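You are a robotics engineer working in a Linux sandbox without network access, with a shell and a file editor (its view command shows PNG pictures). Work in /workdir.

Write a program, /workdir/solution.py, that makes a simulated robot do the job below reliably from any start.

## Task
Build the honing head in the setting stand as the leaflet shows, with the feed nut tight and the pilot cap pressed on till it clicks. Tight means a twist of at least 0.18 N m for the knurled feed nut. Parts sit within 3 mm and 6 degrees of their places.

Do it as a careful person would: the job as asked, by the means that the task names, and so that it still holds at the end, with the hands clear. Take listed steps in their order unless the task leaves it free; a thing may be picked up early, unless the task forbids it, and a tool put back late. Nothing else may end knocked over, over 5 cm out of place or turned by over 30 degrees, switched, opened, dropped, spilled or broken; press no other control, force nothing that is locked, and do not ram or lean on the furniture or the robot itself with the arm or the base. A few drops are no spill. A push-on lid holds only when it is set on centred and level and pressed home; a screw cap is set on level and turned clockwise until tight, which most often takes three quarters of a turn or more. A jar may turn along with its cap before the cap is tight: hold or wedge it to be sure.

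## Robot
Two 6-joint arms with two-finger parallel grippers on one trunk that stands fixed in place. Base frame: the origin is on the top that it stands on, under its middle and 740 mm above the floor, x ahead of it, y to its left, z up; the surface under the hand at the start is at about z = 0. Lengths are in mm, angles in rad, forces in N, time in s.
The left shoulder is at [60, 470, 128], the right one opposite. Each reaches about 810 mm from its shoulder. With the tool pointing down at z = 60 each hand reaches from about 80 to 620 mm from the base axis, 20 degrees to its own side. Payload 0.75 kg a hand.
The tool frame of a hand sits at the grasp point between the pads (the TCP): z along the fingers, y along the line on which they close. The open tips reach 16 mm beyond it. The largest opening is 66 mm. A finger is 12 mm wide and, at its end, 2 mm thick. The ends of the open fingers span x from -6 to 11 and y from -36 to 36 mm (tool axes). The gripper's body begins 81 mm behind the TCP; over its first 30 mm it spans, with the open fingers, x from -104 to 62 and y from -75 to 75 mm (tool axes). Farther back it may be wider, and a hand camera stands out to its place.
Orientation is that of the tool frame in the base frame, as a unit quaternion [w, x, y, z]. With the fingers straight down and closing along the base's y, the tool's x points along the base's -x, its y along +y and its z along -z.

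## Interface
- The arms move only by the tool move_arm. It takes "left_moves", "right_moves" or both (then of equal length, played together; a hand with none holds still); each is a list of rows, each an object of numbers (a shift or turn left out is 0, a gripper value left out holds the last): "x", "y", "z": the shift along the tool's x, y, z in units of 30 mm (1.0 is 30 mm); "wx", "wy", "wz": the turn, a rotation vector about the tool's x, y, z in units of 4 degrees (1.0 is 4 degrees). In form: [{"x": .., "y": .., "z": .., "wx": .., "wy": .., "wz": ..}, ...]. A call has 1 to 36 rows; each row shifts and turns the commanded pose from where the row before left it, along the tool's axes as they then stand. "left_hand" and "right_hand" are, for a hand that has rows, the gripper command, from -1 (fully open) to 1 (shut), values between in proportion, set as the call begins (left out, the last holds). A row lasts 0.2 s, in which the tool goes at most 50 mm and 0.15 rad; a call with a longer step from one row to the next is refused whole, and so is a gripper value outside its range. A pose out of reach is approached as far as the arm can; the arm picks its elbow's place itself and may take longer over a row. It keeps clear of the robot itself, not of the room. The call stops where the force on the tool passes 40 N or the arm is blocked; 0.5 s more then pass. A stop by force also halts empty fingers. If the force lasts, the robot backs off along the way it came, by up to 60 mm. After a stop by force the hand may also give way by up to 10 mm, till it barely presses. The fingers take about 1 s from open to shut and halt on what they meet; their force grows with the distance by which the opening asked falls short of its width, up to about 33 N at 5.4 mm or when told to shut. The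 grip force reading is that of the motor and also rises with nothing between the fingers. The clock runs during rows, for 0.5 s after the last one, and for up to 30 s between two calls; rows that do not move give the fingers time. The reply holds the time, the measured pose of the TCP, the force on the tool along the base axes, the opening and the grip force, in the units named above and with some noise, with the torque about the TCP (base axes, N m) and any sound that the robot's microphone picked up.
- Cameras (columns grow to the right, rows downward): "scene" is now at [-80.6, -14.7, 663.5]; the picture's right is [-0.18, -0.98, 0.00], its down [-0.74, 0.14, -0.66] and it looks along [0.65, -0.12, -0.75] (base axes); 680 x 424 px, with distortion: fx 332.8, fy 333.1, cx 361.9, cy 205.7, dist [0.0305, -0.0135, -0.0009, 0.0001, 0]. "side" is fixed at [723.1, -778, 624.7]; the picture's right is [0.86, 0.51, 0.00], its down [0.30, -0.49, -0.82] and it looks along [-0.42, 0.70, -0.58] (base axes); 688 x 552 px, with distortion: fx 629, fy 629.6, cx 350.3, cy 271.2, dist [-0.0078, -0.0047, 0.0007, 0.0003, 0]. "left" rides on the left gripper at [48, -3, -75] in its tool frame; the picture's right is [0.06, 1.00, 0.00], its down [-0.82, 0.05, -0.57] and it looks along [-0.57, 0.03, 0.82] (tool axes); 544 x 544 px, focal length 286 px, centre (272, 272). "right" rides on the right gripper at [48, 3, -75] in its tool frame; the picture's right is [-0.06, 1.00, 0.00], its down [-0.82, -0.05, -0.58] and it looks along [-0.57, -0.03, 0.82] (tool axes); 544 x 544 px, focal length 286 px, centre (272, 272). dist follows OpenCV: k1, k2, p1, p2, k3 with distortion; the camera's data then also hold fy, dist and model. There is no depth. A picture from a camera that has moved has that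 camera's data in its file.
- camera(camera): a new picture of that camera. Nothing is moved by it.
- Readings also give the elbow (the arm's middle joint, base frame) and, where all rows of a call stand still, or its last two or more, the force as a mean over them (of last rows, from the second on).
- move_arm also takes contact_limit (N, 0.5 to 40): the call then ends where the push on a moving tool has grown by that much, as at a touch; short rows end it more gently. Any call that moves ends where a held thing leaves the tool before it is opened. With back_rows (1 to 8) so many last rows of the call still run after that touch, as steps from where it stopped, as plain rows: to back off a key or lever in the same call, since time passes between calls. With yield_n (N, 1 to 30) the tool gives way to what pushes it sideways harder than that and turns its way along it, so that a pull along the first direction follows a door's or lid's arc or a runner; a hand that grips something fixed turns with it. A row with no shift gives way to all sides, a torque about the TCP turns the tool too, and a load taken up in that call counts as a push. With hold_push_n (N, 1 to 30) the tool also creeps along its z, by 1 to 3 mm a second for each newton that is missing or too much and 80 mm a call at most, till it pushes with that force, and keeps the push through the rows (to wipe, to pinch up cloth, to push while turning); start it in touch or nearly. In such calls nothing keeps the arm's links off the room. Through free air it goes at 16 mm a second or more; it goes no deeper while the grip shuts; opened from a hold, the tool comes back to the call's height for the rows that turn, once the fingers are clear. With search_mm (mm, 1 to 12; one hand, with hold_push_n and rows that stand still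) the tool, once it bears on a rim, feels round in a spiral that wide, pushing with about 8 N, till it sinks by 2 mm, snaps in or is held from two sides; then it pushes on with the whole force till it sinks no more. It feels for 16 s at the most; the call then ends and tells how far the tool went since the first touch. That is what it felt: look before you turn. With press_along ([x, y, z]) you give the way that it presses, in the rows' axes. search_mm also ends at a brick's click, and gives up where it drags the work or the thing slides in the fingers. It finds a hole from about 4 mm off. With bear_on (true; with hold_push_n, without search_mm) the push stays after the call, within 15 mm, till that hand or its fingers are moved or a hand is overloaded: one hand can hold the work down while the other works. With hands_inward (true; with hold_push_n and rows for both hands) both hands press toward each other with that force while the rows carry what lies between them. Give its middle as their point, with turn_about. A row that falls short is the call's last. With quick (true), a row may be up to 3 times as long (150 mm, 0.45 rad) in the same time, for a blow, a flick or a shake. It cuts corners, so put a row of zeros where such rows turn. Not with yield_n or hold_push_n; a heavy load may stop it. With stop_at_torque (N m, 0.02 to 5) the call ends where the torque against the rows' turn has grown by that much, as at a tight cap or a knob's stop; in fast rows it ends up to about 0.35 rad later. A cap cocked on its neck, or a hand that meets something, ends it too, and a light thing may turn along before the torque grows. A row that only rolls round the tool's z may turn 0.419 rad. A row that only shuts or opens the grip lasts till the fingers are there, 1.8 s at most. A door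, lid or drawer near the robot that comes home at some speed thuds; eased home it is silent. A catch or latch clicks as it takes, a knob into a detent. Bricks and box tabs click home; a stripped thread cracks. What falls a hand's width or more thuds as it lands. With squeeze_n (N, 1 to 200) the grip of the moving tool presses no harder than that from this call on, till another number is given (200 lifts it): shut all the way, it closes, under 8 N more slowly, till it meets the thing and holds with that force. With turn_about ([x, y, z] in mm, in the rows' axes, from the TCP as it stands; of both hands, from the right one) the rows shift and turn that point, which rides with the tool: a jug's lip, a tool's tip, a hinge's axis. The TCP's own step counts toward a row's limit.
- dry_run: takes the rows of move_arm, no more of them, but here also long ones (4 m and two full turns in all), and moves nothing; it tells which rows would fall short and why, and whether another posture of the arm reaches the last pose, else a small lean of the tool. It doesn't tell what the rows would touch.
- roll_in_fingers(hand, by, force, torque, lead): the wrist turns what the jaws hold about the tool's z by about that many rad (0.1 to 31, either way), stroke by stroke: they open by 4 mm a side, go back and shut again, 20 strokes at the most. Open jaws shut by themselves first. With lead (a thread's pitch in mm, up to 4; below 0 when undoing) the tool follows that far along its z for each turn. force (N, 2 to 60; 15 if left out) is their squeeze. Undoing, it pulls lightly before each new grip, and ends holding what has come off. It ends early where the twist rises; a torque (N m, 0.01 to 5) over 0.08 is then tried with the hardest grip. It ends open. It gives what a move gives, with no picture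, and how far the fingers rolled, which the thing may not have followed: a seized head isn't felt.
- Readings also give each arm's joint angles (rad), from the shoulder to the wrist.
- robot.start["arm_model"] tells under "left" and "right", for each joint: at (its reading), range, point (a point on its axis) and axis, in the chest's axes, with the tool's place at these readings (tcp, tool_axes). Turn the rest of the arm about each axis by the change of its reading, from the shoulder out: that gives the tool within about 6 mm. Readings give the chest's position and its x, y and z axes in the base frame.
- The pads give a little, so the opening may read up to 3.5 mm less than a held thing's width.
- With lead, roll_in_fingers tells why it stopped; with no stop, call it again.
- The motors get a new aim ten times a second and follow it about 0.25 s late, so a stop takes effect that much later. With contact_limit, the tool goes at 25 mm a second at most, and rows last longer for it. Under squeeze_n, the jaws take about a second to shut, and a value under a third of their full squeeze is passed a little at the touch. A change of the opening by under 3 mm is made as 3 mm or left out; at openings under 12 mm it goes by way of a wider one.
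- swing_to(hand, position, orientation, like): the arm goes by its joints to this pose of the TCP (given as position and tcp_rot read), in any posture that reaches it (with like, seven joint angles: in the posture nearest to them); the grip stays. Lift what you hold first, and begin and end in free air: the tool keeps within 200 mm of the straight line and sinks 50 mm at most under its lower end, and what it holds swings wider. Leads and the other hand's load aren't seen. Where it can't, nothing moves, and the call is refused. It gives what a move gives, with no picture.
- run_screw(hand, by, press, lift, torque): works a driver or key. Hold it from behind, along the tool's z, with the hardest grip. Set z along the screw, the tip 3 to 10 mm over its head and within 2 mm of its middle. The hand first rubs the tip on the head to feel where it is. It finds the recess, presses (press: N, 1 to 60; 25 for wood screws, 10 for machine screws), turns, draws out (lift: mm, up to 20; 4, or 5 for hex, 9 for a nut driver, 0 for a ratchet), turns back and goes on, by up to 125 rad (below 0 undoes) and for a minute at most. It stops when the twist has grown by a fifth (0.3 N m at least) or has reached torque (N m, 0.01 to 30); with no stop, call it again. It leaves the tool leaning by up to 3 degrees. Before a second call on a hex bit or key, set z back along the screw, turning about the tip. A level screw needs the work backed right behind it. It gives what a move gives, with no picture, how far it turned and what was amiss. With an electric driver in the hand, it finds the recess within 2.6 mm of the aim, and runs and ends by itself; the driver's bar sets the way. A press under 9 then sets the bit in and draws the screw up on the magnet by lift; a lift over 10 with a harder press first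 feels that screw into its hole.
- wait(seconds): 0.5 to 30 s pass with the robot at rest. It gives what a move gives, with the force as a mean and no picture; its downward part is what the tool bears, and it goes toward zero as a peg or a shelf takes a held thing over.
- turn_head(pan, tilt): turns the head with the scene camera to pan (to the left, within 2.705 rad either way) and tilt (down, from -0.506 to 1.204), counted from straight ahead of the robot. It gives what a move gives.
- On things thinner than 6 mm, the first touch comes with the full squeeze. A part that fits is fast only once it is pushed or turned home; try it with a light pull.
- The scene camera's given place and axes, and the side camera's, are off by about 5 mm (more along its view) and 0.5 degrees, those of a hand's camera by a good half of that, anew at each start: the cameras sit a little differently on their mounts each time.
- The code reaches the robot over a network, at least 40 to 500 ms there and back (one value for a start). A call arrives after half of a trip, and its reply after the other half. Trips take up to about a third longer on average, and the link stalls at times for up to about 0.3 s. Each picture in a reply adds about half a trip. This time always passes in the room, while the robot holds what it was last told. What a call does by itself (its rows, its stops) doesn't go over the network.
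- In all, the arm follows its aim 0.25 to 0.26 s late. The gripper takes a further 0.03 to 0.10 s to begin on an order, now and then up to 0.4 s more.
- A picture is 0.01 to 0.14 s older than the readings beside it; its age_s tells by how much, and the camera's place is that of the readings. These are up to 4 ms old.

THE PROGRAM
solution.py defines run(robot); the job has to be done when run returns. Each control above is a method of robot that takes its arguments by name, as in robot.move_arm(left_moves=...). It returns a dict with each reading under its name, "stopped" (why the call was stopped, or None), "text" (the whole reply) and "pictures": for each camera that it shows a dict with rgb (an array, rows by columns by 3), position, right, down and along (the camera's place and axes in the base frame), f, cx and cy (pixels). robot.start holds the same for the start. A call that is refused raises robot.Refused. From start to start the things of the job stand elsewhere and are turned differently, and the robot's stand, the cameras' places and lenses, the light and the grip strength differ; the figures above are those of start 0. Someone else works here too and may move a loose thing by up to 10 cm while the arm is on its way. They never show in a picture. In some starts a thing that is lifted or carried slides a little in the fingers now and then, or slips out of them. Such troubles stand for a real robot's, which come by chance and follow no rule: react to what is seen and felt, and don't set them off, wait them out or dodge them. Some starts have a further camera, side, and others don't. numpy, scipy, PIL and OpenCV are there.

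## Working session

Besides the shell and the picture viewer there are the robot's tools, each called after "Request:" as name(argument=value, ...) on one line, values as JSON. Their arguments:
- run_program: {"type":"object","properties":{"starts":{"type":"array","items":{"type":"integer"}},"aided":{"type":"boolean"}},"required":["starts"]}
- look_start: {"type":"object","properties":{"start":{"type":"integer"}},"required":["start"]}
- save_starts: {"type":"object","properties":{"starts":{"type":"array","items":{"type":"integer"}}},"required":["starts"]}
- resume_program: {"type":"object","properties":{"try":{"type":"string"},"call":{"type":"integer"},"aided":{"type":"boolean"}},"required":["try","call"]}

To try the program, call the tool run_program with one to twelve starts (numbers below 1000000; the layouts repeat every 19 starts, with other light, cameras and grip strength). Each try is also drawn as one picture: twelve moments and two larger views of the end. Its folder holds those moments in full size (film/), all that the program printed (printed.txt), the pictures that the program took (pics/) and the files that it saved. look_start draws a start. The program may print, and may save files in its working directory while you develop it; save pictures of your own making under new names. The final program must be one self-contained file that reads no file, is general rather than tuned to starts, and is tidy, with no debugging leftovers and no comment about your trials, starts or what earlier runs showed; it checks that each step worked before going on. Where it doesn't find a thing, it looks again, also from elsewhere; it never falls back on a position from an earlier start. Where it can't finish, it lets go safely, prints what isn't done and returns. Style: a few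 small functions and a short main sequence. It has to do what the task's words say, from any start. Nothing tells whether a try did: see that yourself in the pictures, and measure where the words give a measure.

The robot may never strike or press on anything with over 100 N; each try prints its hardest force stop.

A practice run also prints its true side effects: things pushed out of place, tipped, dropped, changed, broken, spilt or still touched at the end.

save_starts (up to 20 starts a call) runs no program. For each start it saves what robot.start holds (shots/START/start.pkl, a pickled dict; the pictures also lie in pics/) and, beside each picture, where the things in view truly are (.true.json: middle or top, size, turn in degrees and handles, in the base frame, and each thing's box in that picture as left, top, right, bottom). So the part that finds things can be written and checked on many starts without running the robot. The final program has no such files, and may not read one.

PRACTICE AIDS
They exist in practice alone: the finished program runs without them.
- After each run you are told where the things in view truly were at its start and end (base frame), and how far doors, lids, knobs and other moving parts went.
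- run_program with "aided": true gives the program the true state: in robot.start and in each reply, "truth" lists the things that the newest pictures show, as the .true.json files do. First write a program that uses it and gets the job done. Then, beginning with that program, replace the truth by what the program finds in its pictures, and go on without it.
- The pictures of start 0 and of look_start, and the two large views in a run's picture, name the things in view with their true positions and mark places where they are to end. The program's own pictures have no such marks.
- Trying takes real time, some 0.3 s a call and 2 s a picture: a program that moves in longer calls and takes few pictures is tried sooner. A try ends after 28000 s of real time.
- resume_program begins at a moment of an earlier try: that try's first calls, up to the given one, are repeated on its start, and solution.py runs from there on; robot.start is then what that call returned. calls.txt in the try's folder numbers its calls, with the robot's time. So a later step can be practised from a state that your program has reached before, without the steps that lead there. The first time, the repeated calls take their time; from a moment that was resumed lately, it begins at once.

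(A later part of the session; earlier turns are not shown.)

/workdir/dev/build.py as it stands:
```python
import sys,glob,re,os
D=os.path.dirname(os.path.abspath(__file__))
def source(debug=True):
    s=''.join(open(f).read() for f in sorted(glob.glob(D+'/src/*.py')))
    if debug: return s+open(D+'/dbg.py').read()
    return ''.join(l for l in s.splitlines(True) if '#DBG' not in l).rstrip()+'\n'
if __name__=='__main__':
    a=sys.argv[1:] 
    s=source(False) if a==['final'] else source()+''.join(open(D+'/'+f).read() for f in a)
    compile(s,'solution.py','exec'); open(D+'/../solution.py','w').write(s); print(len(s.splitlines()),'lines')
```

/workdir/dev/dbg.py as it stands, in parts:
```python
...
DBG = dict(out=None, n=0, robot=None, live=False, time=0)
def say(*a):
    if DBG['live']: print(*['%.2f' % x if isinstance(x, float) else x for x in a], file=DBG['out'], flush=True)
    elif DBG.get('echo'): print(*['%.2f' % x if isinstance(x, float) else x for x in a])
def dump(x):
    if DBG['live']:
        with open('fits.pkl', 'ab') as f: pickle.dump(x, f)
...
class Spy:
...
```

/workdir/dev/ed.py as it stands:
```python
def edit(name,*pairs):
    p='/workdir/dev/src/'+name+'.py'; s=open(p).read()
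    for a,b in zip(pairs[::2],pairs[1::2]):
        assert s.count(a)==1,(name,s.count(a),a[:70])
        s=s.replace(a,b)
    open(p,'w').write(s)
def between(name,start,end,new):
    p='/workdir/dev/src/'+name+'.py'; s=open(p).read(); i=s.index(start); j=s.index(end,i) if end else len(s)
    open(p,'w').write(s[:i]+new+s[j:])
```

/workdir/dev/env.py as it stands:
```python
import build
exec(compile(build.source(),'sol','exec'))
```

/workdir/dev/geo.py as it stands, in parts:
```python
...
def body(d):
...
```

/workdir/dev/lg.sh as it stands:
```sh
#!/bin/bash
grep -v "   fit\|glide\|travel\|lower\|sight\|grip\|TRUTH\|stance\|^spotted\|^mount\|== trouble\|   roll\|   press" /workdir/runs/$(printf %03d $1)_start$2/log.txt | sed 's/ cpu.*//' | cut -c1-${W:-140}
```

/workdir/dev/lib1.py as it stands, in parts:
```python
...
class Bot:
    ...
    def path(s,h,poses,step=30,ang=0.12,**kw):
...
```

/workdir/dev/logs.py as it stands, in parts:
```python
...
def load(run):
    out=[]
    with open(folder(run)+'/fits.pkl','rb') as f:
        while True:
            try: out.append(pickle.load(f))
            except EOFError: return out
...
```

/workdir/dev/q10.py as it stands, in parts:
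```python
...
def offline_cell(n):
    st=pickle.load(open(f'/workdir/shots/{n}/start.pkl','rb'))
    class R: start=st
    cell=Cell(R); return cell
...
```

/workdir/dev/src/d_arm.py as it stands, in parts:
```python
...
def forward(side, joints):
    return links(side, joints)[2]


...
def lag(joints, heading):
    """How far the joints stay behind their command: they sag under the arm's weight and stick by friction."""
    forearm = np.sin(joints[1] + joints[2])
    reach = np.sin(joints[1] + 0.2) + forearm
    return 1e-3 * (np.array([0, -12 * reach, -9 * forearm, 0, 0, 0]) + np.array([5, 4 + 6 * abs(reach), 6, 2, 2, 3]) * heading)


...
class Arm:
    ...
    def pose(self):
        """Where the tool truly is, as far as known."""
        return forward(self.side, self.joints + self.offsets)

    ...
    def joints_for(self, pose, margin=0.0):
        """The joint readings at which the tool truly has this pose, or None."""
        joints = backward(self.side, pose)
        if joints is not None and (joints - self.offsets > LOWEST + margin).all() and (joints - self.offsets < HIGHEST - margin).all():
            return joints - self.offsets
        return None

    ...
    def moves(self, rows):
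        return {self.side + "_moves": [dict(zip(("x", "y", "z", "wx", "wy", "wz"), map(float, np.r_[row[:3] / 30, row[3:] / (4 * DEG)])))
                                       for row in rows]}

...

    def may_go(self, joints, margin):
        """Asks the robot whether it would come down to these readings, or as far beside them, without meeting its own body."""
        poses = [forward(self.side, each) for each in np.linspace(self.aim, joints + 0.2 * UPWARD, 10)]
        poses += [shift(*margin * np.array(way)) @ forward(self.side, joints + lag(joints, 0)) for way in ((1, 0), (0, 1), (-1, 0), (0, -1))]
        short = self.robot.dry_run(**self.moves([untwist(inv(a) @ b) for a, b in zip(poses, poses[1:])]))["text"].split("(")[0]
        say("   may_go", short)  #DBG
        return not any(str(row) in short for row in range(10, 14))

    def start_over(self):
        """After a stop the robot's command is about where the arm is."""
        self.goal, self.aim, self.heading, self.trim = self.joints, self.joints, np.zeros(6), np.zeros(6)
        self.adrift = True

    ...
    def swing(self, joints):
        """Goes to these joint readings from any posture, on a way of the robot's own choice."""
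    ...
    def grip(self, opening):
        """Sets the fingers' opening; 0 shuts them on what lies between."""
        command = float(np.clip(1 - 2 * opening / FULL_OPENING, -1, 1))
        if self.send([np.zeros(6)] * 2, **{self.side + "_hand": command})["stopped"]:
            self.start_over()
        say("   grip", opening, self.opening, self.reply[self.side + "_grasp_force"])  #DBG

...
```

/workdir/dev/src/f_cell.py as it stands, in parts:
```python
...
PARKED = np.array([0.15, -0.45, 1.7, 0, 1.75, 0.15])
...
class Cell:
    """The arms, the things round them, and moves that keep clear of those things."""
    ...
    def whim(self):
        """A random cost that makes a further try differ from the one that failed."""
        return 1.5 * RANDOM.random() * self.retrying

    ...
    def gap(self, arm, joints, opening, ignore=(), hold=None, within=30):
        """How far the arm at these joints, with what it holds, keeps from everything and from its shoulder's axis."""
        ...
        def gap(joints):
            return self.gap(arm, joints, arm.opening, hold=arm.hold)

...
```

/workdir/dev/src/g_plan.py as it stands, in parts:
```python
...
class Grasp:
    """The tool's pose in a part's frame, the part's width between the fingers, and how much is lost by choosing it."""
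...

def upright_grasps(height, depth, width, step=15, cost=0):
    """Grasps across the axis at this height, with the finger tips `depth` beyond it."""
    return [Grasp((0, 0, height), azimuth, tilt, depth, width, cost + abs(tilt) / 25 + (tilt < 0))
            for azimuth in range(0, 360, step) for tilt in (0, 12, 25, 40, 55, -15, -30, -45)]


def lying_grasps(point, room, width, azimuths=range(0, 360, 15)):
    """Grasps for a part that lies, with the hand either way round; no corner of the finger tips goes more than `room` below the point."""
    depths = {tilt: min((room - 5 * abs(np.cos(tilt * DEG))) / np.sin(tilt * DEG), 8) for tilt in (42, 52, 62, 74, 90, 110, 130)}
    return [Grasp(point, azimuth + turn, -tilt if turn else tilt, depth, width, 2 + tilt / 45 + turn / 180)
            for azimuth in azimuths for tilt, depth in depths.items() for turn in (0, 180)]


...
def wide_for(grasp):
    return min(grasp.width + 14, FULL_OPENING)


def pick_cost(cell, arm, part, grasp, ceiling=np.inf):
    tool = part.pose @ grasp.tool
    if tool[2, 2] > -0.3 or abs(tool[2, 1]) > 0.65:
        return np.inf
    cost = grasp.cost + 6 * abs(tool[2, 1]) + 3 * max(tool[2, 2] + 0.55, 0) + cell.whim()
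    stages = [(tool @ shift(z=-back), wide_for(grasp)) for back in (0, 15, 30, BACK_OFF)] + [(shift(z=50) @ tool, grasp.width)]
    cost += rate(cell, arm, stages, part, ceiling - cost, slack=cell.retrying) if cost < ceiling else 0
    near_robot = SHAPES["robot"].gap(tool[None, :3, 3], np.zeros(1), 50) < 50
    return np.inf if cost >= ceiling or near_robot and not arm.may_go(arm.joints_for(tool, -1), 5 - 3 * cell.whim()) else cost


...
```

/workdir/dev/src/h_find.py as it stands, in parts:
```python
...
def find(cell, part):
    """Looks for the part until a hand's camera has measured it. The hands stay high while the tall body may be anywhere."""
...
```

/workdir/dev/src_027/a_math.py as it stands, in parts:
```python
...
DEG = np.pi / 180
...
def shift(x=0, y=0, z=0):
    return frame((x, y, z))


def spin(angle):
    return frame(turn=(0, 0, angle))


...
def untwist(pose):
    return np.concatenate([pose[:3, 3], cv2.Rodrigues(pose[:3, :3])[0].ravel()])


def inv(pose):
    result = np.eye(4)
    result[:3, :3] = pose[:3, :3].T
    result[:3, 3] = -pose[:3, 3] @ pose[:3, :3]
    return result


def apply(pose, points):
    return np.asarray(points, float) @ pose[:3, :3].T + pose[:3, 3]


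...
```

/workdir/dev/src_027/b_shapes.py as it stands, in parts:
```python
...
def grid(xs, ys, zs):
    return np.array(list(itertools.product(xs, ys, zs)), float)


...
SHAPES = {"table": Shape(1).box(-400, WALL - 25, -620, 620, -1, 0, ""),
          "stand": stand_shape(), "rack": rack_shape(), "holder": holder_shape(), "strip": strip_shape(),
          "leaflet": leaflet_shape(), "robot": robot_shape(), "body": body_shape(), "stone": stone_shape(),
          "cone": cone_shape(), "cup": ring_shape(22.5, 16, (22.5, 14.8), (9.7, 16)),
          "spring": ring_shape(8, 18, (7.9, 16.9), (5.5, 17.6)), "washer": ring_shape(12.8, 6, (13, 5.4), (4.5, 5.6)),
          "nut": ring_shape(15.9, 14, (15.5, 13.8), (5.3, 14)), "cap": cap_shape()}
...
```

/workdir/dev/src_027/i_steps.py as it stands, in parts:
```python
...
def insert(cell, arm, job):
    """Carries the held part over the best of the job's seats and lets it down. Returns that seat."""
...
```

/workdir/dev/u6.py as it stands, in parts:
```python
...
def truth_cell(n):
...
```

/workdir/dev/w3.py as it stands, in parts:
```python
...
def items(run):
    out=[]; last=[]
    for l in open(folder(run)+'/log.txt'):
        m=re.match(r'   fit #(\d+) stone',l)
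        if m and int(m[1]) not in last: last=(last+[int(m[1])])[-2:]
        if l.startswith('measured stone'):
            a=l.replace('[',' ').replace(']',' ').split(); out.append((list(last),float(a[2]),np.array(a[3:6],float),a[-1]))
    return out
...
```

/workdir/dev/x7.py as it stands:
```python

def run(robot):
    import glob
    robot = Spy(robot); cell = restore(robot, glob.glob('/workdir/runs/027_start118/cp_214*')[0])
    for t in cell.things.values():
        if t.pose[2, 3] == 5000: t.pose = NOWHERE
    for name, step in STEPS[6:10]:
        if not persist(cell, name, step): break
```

```bash
cd /workdir/runs/028_start118; grep -v "   >>\|   fit\|glide\|stance" log.txt | sed 's/ cpu.*//' | cut -c1-120 | uniq -c | awk '{c[$0]+=0; print}' | head -50; grep may_go log.txt | sort | uniq -c | sort -rn | head; grep "would meet" log.txt | grep move_arm | cut -c1-250
```

```text
      1    travel left 21 [ 0.15 -0.45  1.7   0.    1.75  0.15]
      1    travel right 11 [ 1.34 -0.46  2.24  0.13  1.69  0.37]
      1    sight stand 0.60
      1    sight strip 0.02
      1    travel right 10 [ 1.73 -0.83  2.22  0.03  1.75  1.81]
      1 measured cone 0.76 [  47.01 -350.69   25.  ] [ 0. -0.  1.] None
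      1    TRUTH cone [([49.0, -351.0, 25.0], -1.0, 0)]
      3    may_go right hand would fall short: row 8, 9, 10, 11, 12, 13 
      2    may_go right hand would fall short: row 9, 10, 11, 12, 13 
      1    may_go right hand would fall short: row 8, 9, 10, 11, 12, 13 
      2    may_go right hand would fall short: row 9, 10, 11, 12, 13 
      1    may_go right hand would fall short: row 8, 9, 10, 11, 12, 13 
      6    may_go right hand would fall short: row 9, 10, 11, 12, 13 
      3    may_go right hand would fall short: row 10, 11, 12, 13 
      2    may_go right hand would fall short: row 9, 10, 11, 12, 13 
      1    may_go right hand would fall short: row 10, 11, 12, 13 
      2    may_go right hand would fall short: row 9, 10, 11, 12, 13 
      1    may_go right hand would fall short: row 10, 11, 12, 13 
      1    may_go right hand would fall short: row 10 
      1    may_go right hand would fall short: row 10, 11, 12, 13 
      1    may_go right hand would fall short: row 9, 10, 11, 12, 13 
      3    may_go right hand would fall short: row 8, 9, 10, 11, 12, 13 
      2    may_go right hand would fall short: row 9, 10, 11, 12, 13 
      1    may_go right hand would fall short: row 8, 9, 10, 11, 12, 13 
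      2    may_go right hand would fall short: row 9, 10, 11, 12, 13 
      1    may_go right hand would fall short: row 8, 9, 10, 11, 12, 13 
      6    may_go right hand would fall short: row 9, 10, 11, 12, 13 
      3    may_go right hand would fall short: row 10, 11, 12, 13 
      2    may_go right hand would fall short: row 9, 10, 11, 12, 13 
      1    may_go right hand would fall short: row 10, 11, 12, 13 
      2    may_go right hand would fall short: row 9, 10, 11, 12, 13 
      1    may_go right hand would fall short: row 10, 11, 12, 13 
      1    may_go right hand would fall short: row 10 
      1    may_go right hand would fall short: row 10, 11, 12, 13 
      1    may_go right hand would fall short: row 9, 10, 11, 12, 13 
      3    may_go right hand would fall short: row 8, 9, 10, 11, 12, 13 
      2    may_go right hand would fall short: row 9, 10, 11, 12, 13 
      1    may_go right hand would fall short: row 8, 9, 10, 11, 12, 13 
      2    may_go right hand would fall short: row 9, 10, 11, 12, 13 
      1    may_go right hand would fall short: row 8, 9, 10, 11, 12, 13 
      6    may_go right hand would fall short: row 9, 10, 11, 12, 13 
      3    may_go right hand would fall short: row 10, 11, 12, 13 
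      2    may_go right hand would fall short: row 9, 10, 11, 12, 13 
      1    may_go right hand would fall short: row 10, 11, 12, 13 
      2    may_go right hand would fall short: row 9, 10, 11, 12, 13 
      1    may_go right hand would fall short: row 10, 11, 12, 13 
      1    may_go right hand would fall short: row 10 
      1    may_go right hand would fall short: row 10, 11, 12, 13 
      1    may_go right hand would fall short: row 9, 10, 11, 12, 13 
      3    may_go right hand would fall short: row 8, 9, 10, 11, 12, 13 
   1712    may_go right hand would fall short: row 9, 10, 11, 12, 13 
    685    may_go right hand would fall short: row 10, 11, 12, 13 
    534    may_go right hand would fall short: row 8, 9, 10, 11, 12, 13 
    145    may_go right hand would fall short: row 9, 10 
    144    may_go right hand would fall short: row 8, 9, 10 
     64    may_go right hand would fall short: row 10 
     19    may_go right hand would fall short: row 8, 9 
     15    may_go right hand would fall short: row 9, 10, 12, 13 
     14    may_go right hand would fall short: row 8, 9, 10, 11, 12 
      9    may_go right hand would fall short: row 9, 10, 12 
   >> 2267 move_arm right hand out of reach, approached as far as the arm can: row 2 (row 2: the arm would meet the robot's body; short by 6.0 mm and 0.0 rad)
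```

```bash
cd /workdir/dev; cat > x8.py <<'EOF'

def run(robot):
    robot = Spy(robot); cell = Cell(robot); out = []
    arm = cell.arms[1]
    cell.arms[0].swing(PARKED)
    home = np.array([1.5, 0.1, 1.6, 0, 1.4, 0.0]); arm.swing(home)
    for az in range(0, 360, 15):
        for tilt in (0, 12, 25, 40, 55, -15, -30, -45):
            g = Grasp((0, 0, 45), az, tilt, 5, 16.8, 0)
            tool = shift(49, -351, 0) @ g.tool
            j = arm.joints_for(tool, -0.03)
            if j is None: continue
            far = arm.joints_for(shift(0, 60, 20) @ tool, -0.3)
            if far is None: continue
            chain = [forward('right', x) for x in np.linspace(arm.aim, far, 9)] + [shift(0, d, 0) @ tool for d in (24, 16, 8, 4, 0, -4, -8, -16)]
            text = robot.r.dry_run(**arm.moves([untwist(inv(a) @ b) for a, b in zip(chain, chain[1:])]))['text']
            out.append((az, tilt, tool, j, text))
    pickle.dump(out, open('dry.pkl', 'wb'))
EOF
python3 build.py x8.py
```

```text
1994 lines
```

Request:
run_program(starts=[118], aided=true)

```text
start 118: the program ran to its end; ended at 49 s after 161 calls; force stops 0; side effects: none; picture: runs/029_start118/film.png
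truly, at the start (base frame, mm): head body middle [96.0, -14.0, 78.0], turned -129.0 degrees; honing stone middle [190.0, 265.0, 37.0], turned 180.0 degrees; honing stone middle [190.0, 215.0, 37.0], turned 180.0 degrees; honing stone middle [190.0, 165.0, 37.0], turned 180.0 degrees; honing stone middle [190.0, 115.0, 37.0], turned 180.0 degrees; expander cone middle [49.0, -351.0, 25.0], turned -1.0 degrees; retaining cup middle [292.0, 27.0, 8.0], turned -114.0 degrees; feed spring middle [161.0, -79.0, 9.0], turned 65.0 degrees; thrust washer middle [300.0, -350.0, 21.0], turned -90.0 degrees; knurled feed nut middle [233.0, -373.0, 7.0], turned 135.0 degrees; pilot cap middle [154.0, -150.0, 9.0], turned 46.0 degrees; leaflet middle [483.0, -57.0, 133.0], turned -87.0 degrees
truly, at the end (base frame, mm): head body middle [96.0, -14.0, 78.0], turned -129.0 degrees; honing stone middle [190.0, 265.0, 37.0], turned 180.0 degrees; honing stone middle [190.0, 215.0, 37.0], turned 180.0 degrees; honing stone middle [190.0, 165.0, 37.0], turned 180.0 degrees; honing stone middle [190.0, 115.0, 37.0], turned 180.0 degrees; expander cone middle [49.0, -351.0, 25.0], turned -1.0 degrees; retaining cup middle [292.0, 27.0, 8.0], turned -114.0 degrees; feed spring middle [161.0, -79.0, 9.0], turned 65.0 degrees; thrust washer middle [300.0, -350.0, 21.0], turned -90.0 degrees; knurled feed nut middle [233.0, -373.0, 7.0], turned 135.0 degrees; pilot cap middle [154.0, -150.0, 9.0], turned 46.0 degrees; leaflet middle [483.0, -57.0, 133.0], turned -87.0 degrees
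```

```bash
cd /workdir/dev; cat > w4.py <<'EOF'
from u6 import *
import re
D=pickle.load(open('../runs/029_start118/dry.pkl','rb'))
cell=truth_cell(4); arm=cell.arms[1]; cone=cell.things['cone']
ds=dict(zip(range(9,17),(24,16,8,4,0,-4,-8,-16)))
for az,tilt,tool,j,t in D:
    rows=[int(x) for x in re.findall(r'\d+',t.split('(')[0])]
    ok=[d for r,d in ds.items() if r not in rows]
    if ok and min(ok)<=8: print(az,tilt,tool[:3,2],j,'min ok',min(ok),'gap %.1f'%cell.gap(arm,j,31,[cone]),t[t.find('(')+8:][:30] if rows else '')
print(len(D))
EOF
OMP_NUM_THREADS=1 python3 w4.py
```

```text
60 -15 [-0.13 -0.22 -0.97] [ 1.47 -0.43  2.64  0.11  1.18  0.36] min ok 8 gap -6.1  the arm would meet the robot'
60 -30 [-0.25 -0.43 -0.87] [ 1.37 -0.19  2.53  0.17  1.31  0.24] min ok 8 gap -3.0  the arm would meet the robot'
60 -45 [-0.35 -0.61 -0.71] [1.32 0.04 2.43 0.19 1.45 0.17] min ok 8 gap -3.1  the arm would meet the robot'
75 0 [ 0.  0. -1.] [ 1.65 -0.68  2.75 -0.    1.07  0.35] min ok 4 gap -19.8  the arm would meet the robot'
75 -15 [-0.07 -0.25 -0.97] [ 1.55 -0.41  2.62  0.07  1.19  0.21] min ok -4 gap 1.3  the arm would meet the robot'
75 -30 [-0.13 -0.48 -0.87] [ 1.5  -0.17  2.51  0.1   1.32  0.14] min ok -4 gap 0.7  the arm would meet the robot'
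75 -45 [-0.18 -0.68 -0.71] [1.47 0.06 2.4  0.11 1.47 0.1 ] min ok -4 gap 0.6  the arm would meet the robot'
90 0 [ 0.  0. -1.] [ 1.66 -0.67  2.75 -0.    1.07  0.09] min ok 0 gap -21.5  the arm would meet the robot'
90 -15 [-0.   -0.26 -0.97] [ 1.63 -0.41  2.62  0.02  1.19  0.05] min ok -8 gap 3.5  the arm would meet the robot'
90 -30 [-0.   -0.5  -0.87] [ 1.62 -0.16  2.5   0.02  1.33  0.04] min ok -4 gap 4.9  the arm would meet the robot'
90 -45 [-0.   -0.71 -0.71] [1.61 0.07 2.39 0.03 1.47 0.03] min ok -4 gap 4.8  the arm would meet the robot'
105 -15 [ 0.07 -0.25 -0.97] [ 1.72 -0.41  2.62 -0.03  1.19 -0.1 ] min ok 4 gap 3.7  the arm would meet the robot'
105 -30 [ 0.13 -0.48 -0.87] [ 1.74 -0.16  2.5  -0.05  1.33 -0.07] min ok 4 gap 4.1  the arm would meet the robot'
105 -45 [ 0.18 -0.68 -0.71] [ 1.76  0.07  2.39 -0.05  1.47 -0.05] min ok 4 gap 4.1  the arm would meet the robot'
240 25 [-0.21 -0.37 -0.91] [ 1.41 -0.3   2.58  0.16  1.28 -2.86] min ok 8 gap -7.8  the arm would meet the robot'
240 40 [-0.32 -0.56 -0.77] [ 1.34 -0.06  2.47  0.19  1.41 -2.95] min ok 8 gap -1.7  the arm would meet the robot'
240 55 [-0.41 -0.71 -0.57] [ 1.3   0.16  2.38  0.21  1.55 -3.  ] min ok 8 gap -1.8  the arm would meet the robot'
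255 12 [-0.05 -0.2  -0.98] [ 1.57 -0.49  2.66  0.06  1.18 -2.91] min ok 4 gap -23.1  the arm would meet the robot'
255 25 [-0.11 -0.41 -0.91] [ 1.51 -0.28  2.56  0.09  1.29 -2.98] min ok -4 gap -7.8  the arm would meet the robot'
159
```

```bash
cd /workdir/dev; cat > /tmp/e4.py <<'EOF'
import sys; sys.path.insert(0,'/workdir/dev')
from ed import *
between('d_arm','    def may_go(','    def start_over','''    def hindrance(self, pose, opening):
        """Asks the robot at what share of some places round this pose it would stop short of its own body."""
        if abs(self.opening - opening) > 3:
            self.grip(opening)
        joints, before = (self.joints_for(pose @ shift(z=-back), -1) for back in (0, 45))
        poses = [forward(self.side, each) for each in np.linspace(self.aim, before, 10)]
        poses += [shift(*way) @ forward(self.side, joints + lag(joints, 0)) for way in grid((-6, -2, 2, 6), (-6, -2, 2, 6), [0])]
        short = self.robot.dry_run(**self.moves([untwist(inv(a) @ b) for a, b in zip(poses, poses[1:])]))["text"].split("(")[0]
        say("   hindrance", pose[:3, 2], pose[:3, 3], short)  #DBG
        return np.mean([str(row) in short for row in range(10, len(poses))])

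''')
edit('g_plan','''    near_robot = SHAPES["robot"].gap(tool[None, :3, 3], np.zeros(1), 50) < 50
    return np.inf if cost >= ceiling or near_robot and not arm.may_go(arm.joints_for(tool, -1), 5 - 3 * cell.whim()) else cost
''','''    if cost < ceiling and SHAPES["robot"].gap(tool[None, :3, 3], np.zeros(1), 40) < 40:
        cost += 12 * arm.hindrance(tool, wide_for(grasp))
    return cost if cost < ceiling else np.inf
''')
between('g_plan','def upright_grasps(','def lying_grasps','''def upright_grasps(height, depth, width, step=15, cost=0):
    """Grasps across the axis at this height, with the finger tips `depth` beyond it; where room is short, with the hand kept back a little."""
    return [Grasp(apply(spin(azimuth * DEG), (-np.copysign(back, tilt), 0, height)), azimuth, tilt, depth, width,
                  cost + abs(tilt) / 25 + (tilt < 0) + 0.6 * back)
            for azimuth in range(0, 360, step) for tilt in (0, 12, 25, 40, 55, -15, -30, -45) for back in (0, 3.5)]


''')
EOF
python3 /tmp/e4.py; python3 build.py x7.py; sed -i 's/^class R: start=st//; s/    class R: start=st/    class R: start=st\n    Arm.hindrance=lambda *a: 0/' q10.py; head -8 q10.py
```

```text
1989 lines
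from env import *
import json
def offline_cell(n):
    st=pickle.load(open(f'/workdir/shots/{n}/start.pkl','rb'))
    class R: start=st
    Arm.hindrance=lambda *a: 0
    cell=Cell(R); return cell
exec(open('truthcell.py').read())
```

Request:
resume_program(try="027_start118", call=214, aided=true)

```text
start 118: the program ran to its end; ended at 692 s after 221 calls; force stops 0; side effects: none; picture: runs/030_start118/film.png
truly, at the start (base frame, mm): head body middle [96.0, -14.0, 78.0], turned -129.0 degrees; honing stone middle [190.0, 265.0, 37.0], turned 180.0 degrees; honing stone middle [190.0, 215.0, 37.0], turned 180.0 degrees; honing stone middle [190.0, 165.0, 37.0], turned 180.0 degrees; honing stone middle [190.0, 115.0, 37.0], turned 180.0 degrees; expander cone middle [49.0, -351.0, 25.0], turned -1.0 degrees; retaining cup middle [292.0, 27.0, 8.0], turned -114.0 degrees; feed spring middle [161.0, -79.0, 9.0], turned 65.0 degrees; thrust washer middle [300.0, -350.0, 21.0], turned -90.0 degrees; knurled feed nut middle [233.0, -373.0, 7.0], turned 135.0 degrees; pilot cap middle [154.0, -150.0, 9.0], turned 46.0 degrees; leaflet middle [483.0, -57.0, 133.0], turned -87.0 degrees
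truly, at the end (base frame, mm): head body middle [220.0, -50.0, 94.0], turned -180.0 degrees; honing stone middle [237.0, -50.0, 79.0], turned 0.0 degrees; honing stone middle [220.0, -68.0, 79.0], turned -90.0 degrees; honing stone middle [219.0, -32.0, 79.0], turned 90.0 degrees; honing stone middle [202.0, -50.0, 79.0], turned -180.0 degrees; expander cone middle [220.0, -50.0, 95.0], turned 58.0 degrees; retaining cup middle [219.0, -51.0, 108.0], turned -112.0 degrees; feed spring middle [220.0, -50.0, 129.0], turned 20.0 degrees; thrust washer middle [220.0, -49.0, 141.0], turned -45.0 degrees; knurled feed nut middle [233.0, -373.0, 7.0], turned 135.0 degrees; pilot cap middle [154.0, -150.0, 9.0], turned 46.0 degrees; leaflet middle [483.0, -57.0, 133.0], turned -87.0 degrees
setting in the cup: it is not where it was seen
```

```bash
cd /workdir/runs/030_start118; grep -c hindrance log.txt; grep hindrance log.txt | sed 's/right hand would fall short: row//' | awk '{n=gsub(/,/,","); print $2,$3,$4,$5,$6,$7,$8,$9, n}' | sort -u | sort -k9 -n | head -12; cd ../../dev; ./lg.sh 30 118 | grep -v "hindrance\|dry_run"
```

```text
56
[ 0.07 -0.25 -0.97] [ 44.34 -341.35 54.85] 0
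[ 0.07 -0.25 -0.97] [ 44.4 -341.6 47.88] 0
[ 0.13 -0.48 -0.87] [ 43.86 -339.56 46.16] 0
[-0. -0.26 -0.97] [ 46.73 -341.03 54.85] every 0
[-0. -0.26 -0.97] [ 46.73 -341.29 47.88] every 0
[-0. -0.26 -0.97] [ 46.73 -344.53 54.85] 10 0
[-0. -0.26 -0.97] [ 46.73 -344.79 47.88] 10 0
[-0. -0.5 -0.87] [ 46.73 -339.18 46.16] every 0
[-0. -0.67 -0.74] [ 46.73 -339.83 48.12] 10 0
[-0. -0.71 -0.71] [ 46.73 -337.59 43.95] every 0
[-0. -0.79 -0.62] [ 46.73 -338.94 46.04] 10 0
[-0.07 -0.25 -0.97] [ 48.15 -344.98 47.88] 10 0
measured cone 0.76 [  46.73 -350.28   25.  ] [ 0. -0.  1.] None
grasp cone right 5.25 [-0.   -0.26 -0.97] 16.80 to body
   confirm 0.58 0.39
== cone picked | call 290 t 452.30
measured cone 0.78 [218.34 -49.92  94.49] [-0. -0.  1.] stand
== setting in the cone | call 315 t 486.80
measured cup 0.91 [290.61  27.25   8.07] [-0. -0.  1.] None
grasp cup right 1.61 [ 0.  0. -1.] 45 to body
   confirm 0.02 -0.00
== TROUBLE it is not where it was seen | call 326 t 515.60
measured cup 0.93 [325.68 -38.38   8.05] [-0.  0.  1.] None
grasp cup right 1.37 [ 0. -0. -1.] 45 to body
   confirm 0.71 0.94
== cup picked | call 346 t 555.60
measured cup 0.96 [218.43 -50.34 107.54] [-0. -0.  1.] stand
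== setting in the cup | call 360 t 574.10
measured cap 0.79 [ 153.04 -149.78    9.01] [-0. -0.  1.] None
measured spring 0.78 [159.42 -78.03   8.97] [-0. -0.  1.] None
grasp spring right 5.49 [ 0.26  0.   -0.97] 16 to body
   confirm 0.68 0.61
== spring picked | call 378 t 610.50
measured spring 0.69 [218.71 -50.01 128.33] [-0.  0.  1.] stand
== setting in the spring | call 397 t 634.10
measured nut 0.75 [ 232.43 -372.31    6.98] [-0.  0.  1.] None
measured washer 0.75 [ 300.81 -349.5    20.97] [ 0. -0.  1.] None
grasp washer right 1.53 [-0.  0. -1.] 24.60 to body
   confirm 0.58 0.74
== washer picked | call 416 t 667.10
measured washer 0.83 [218.73 -49.49 140.27] [-0.  0.  1.] stand
== setting in the washer | call 435 t 691.10
```

```bash
cd /workdir/dev; python3 build.py; cp -r src src_031
```

```text
1981 lines
```

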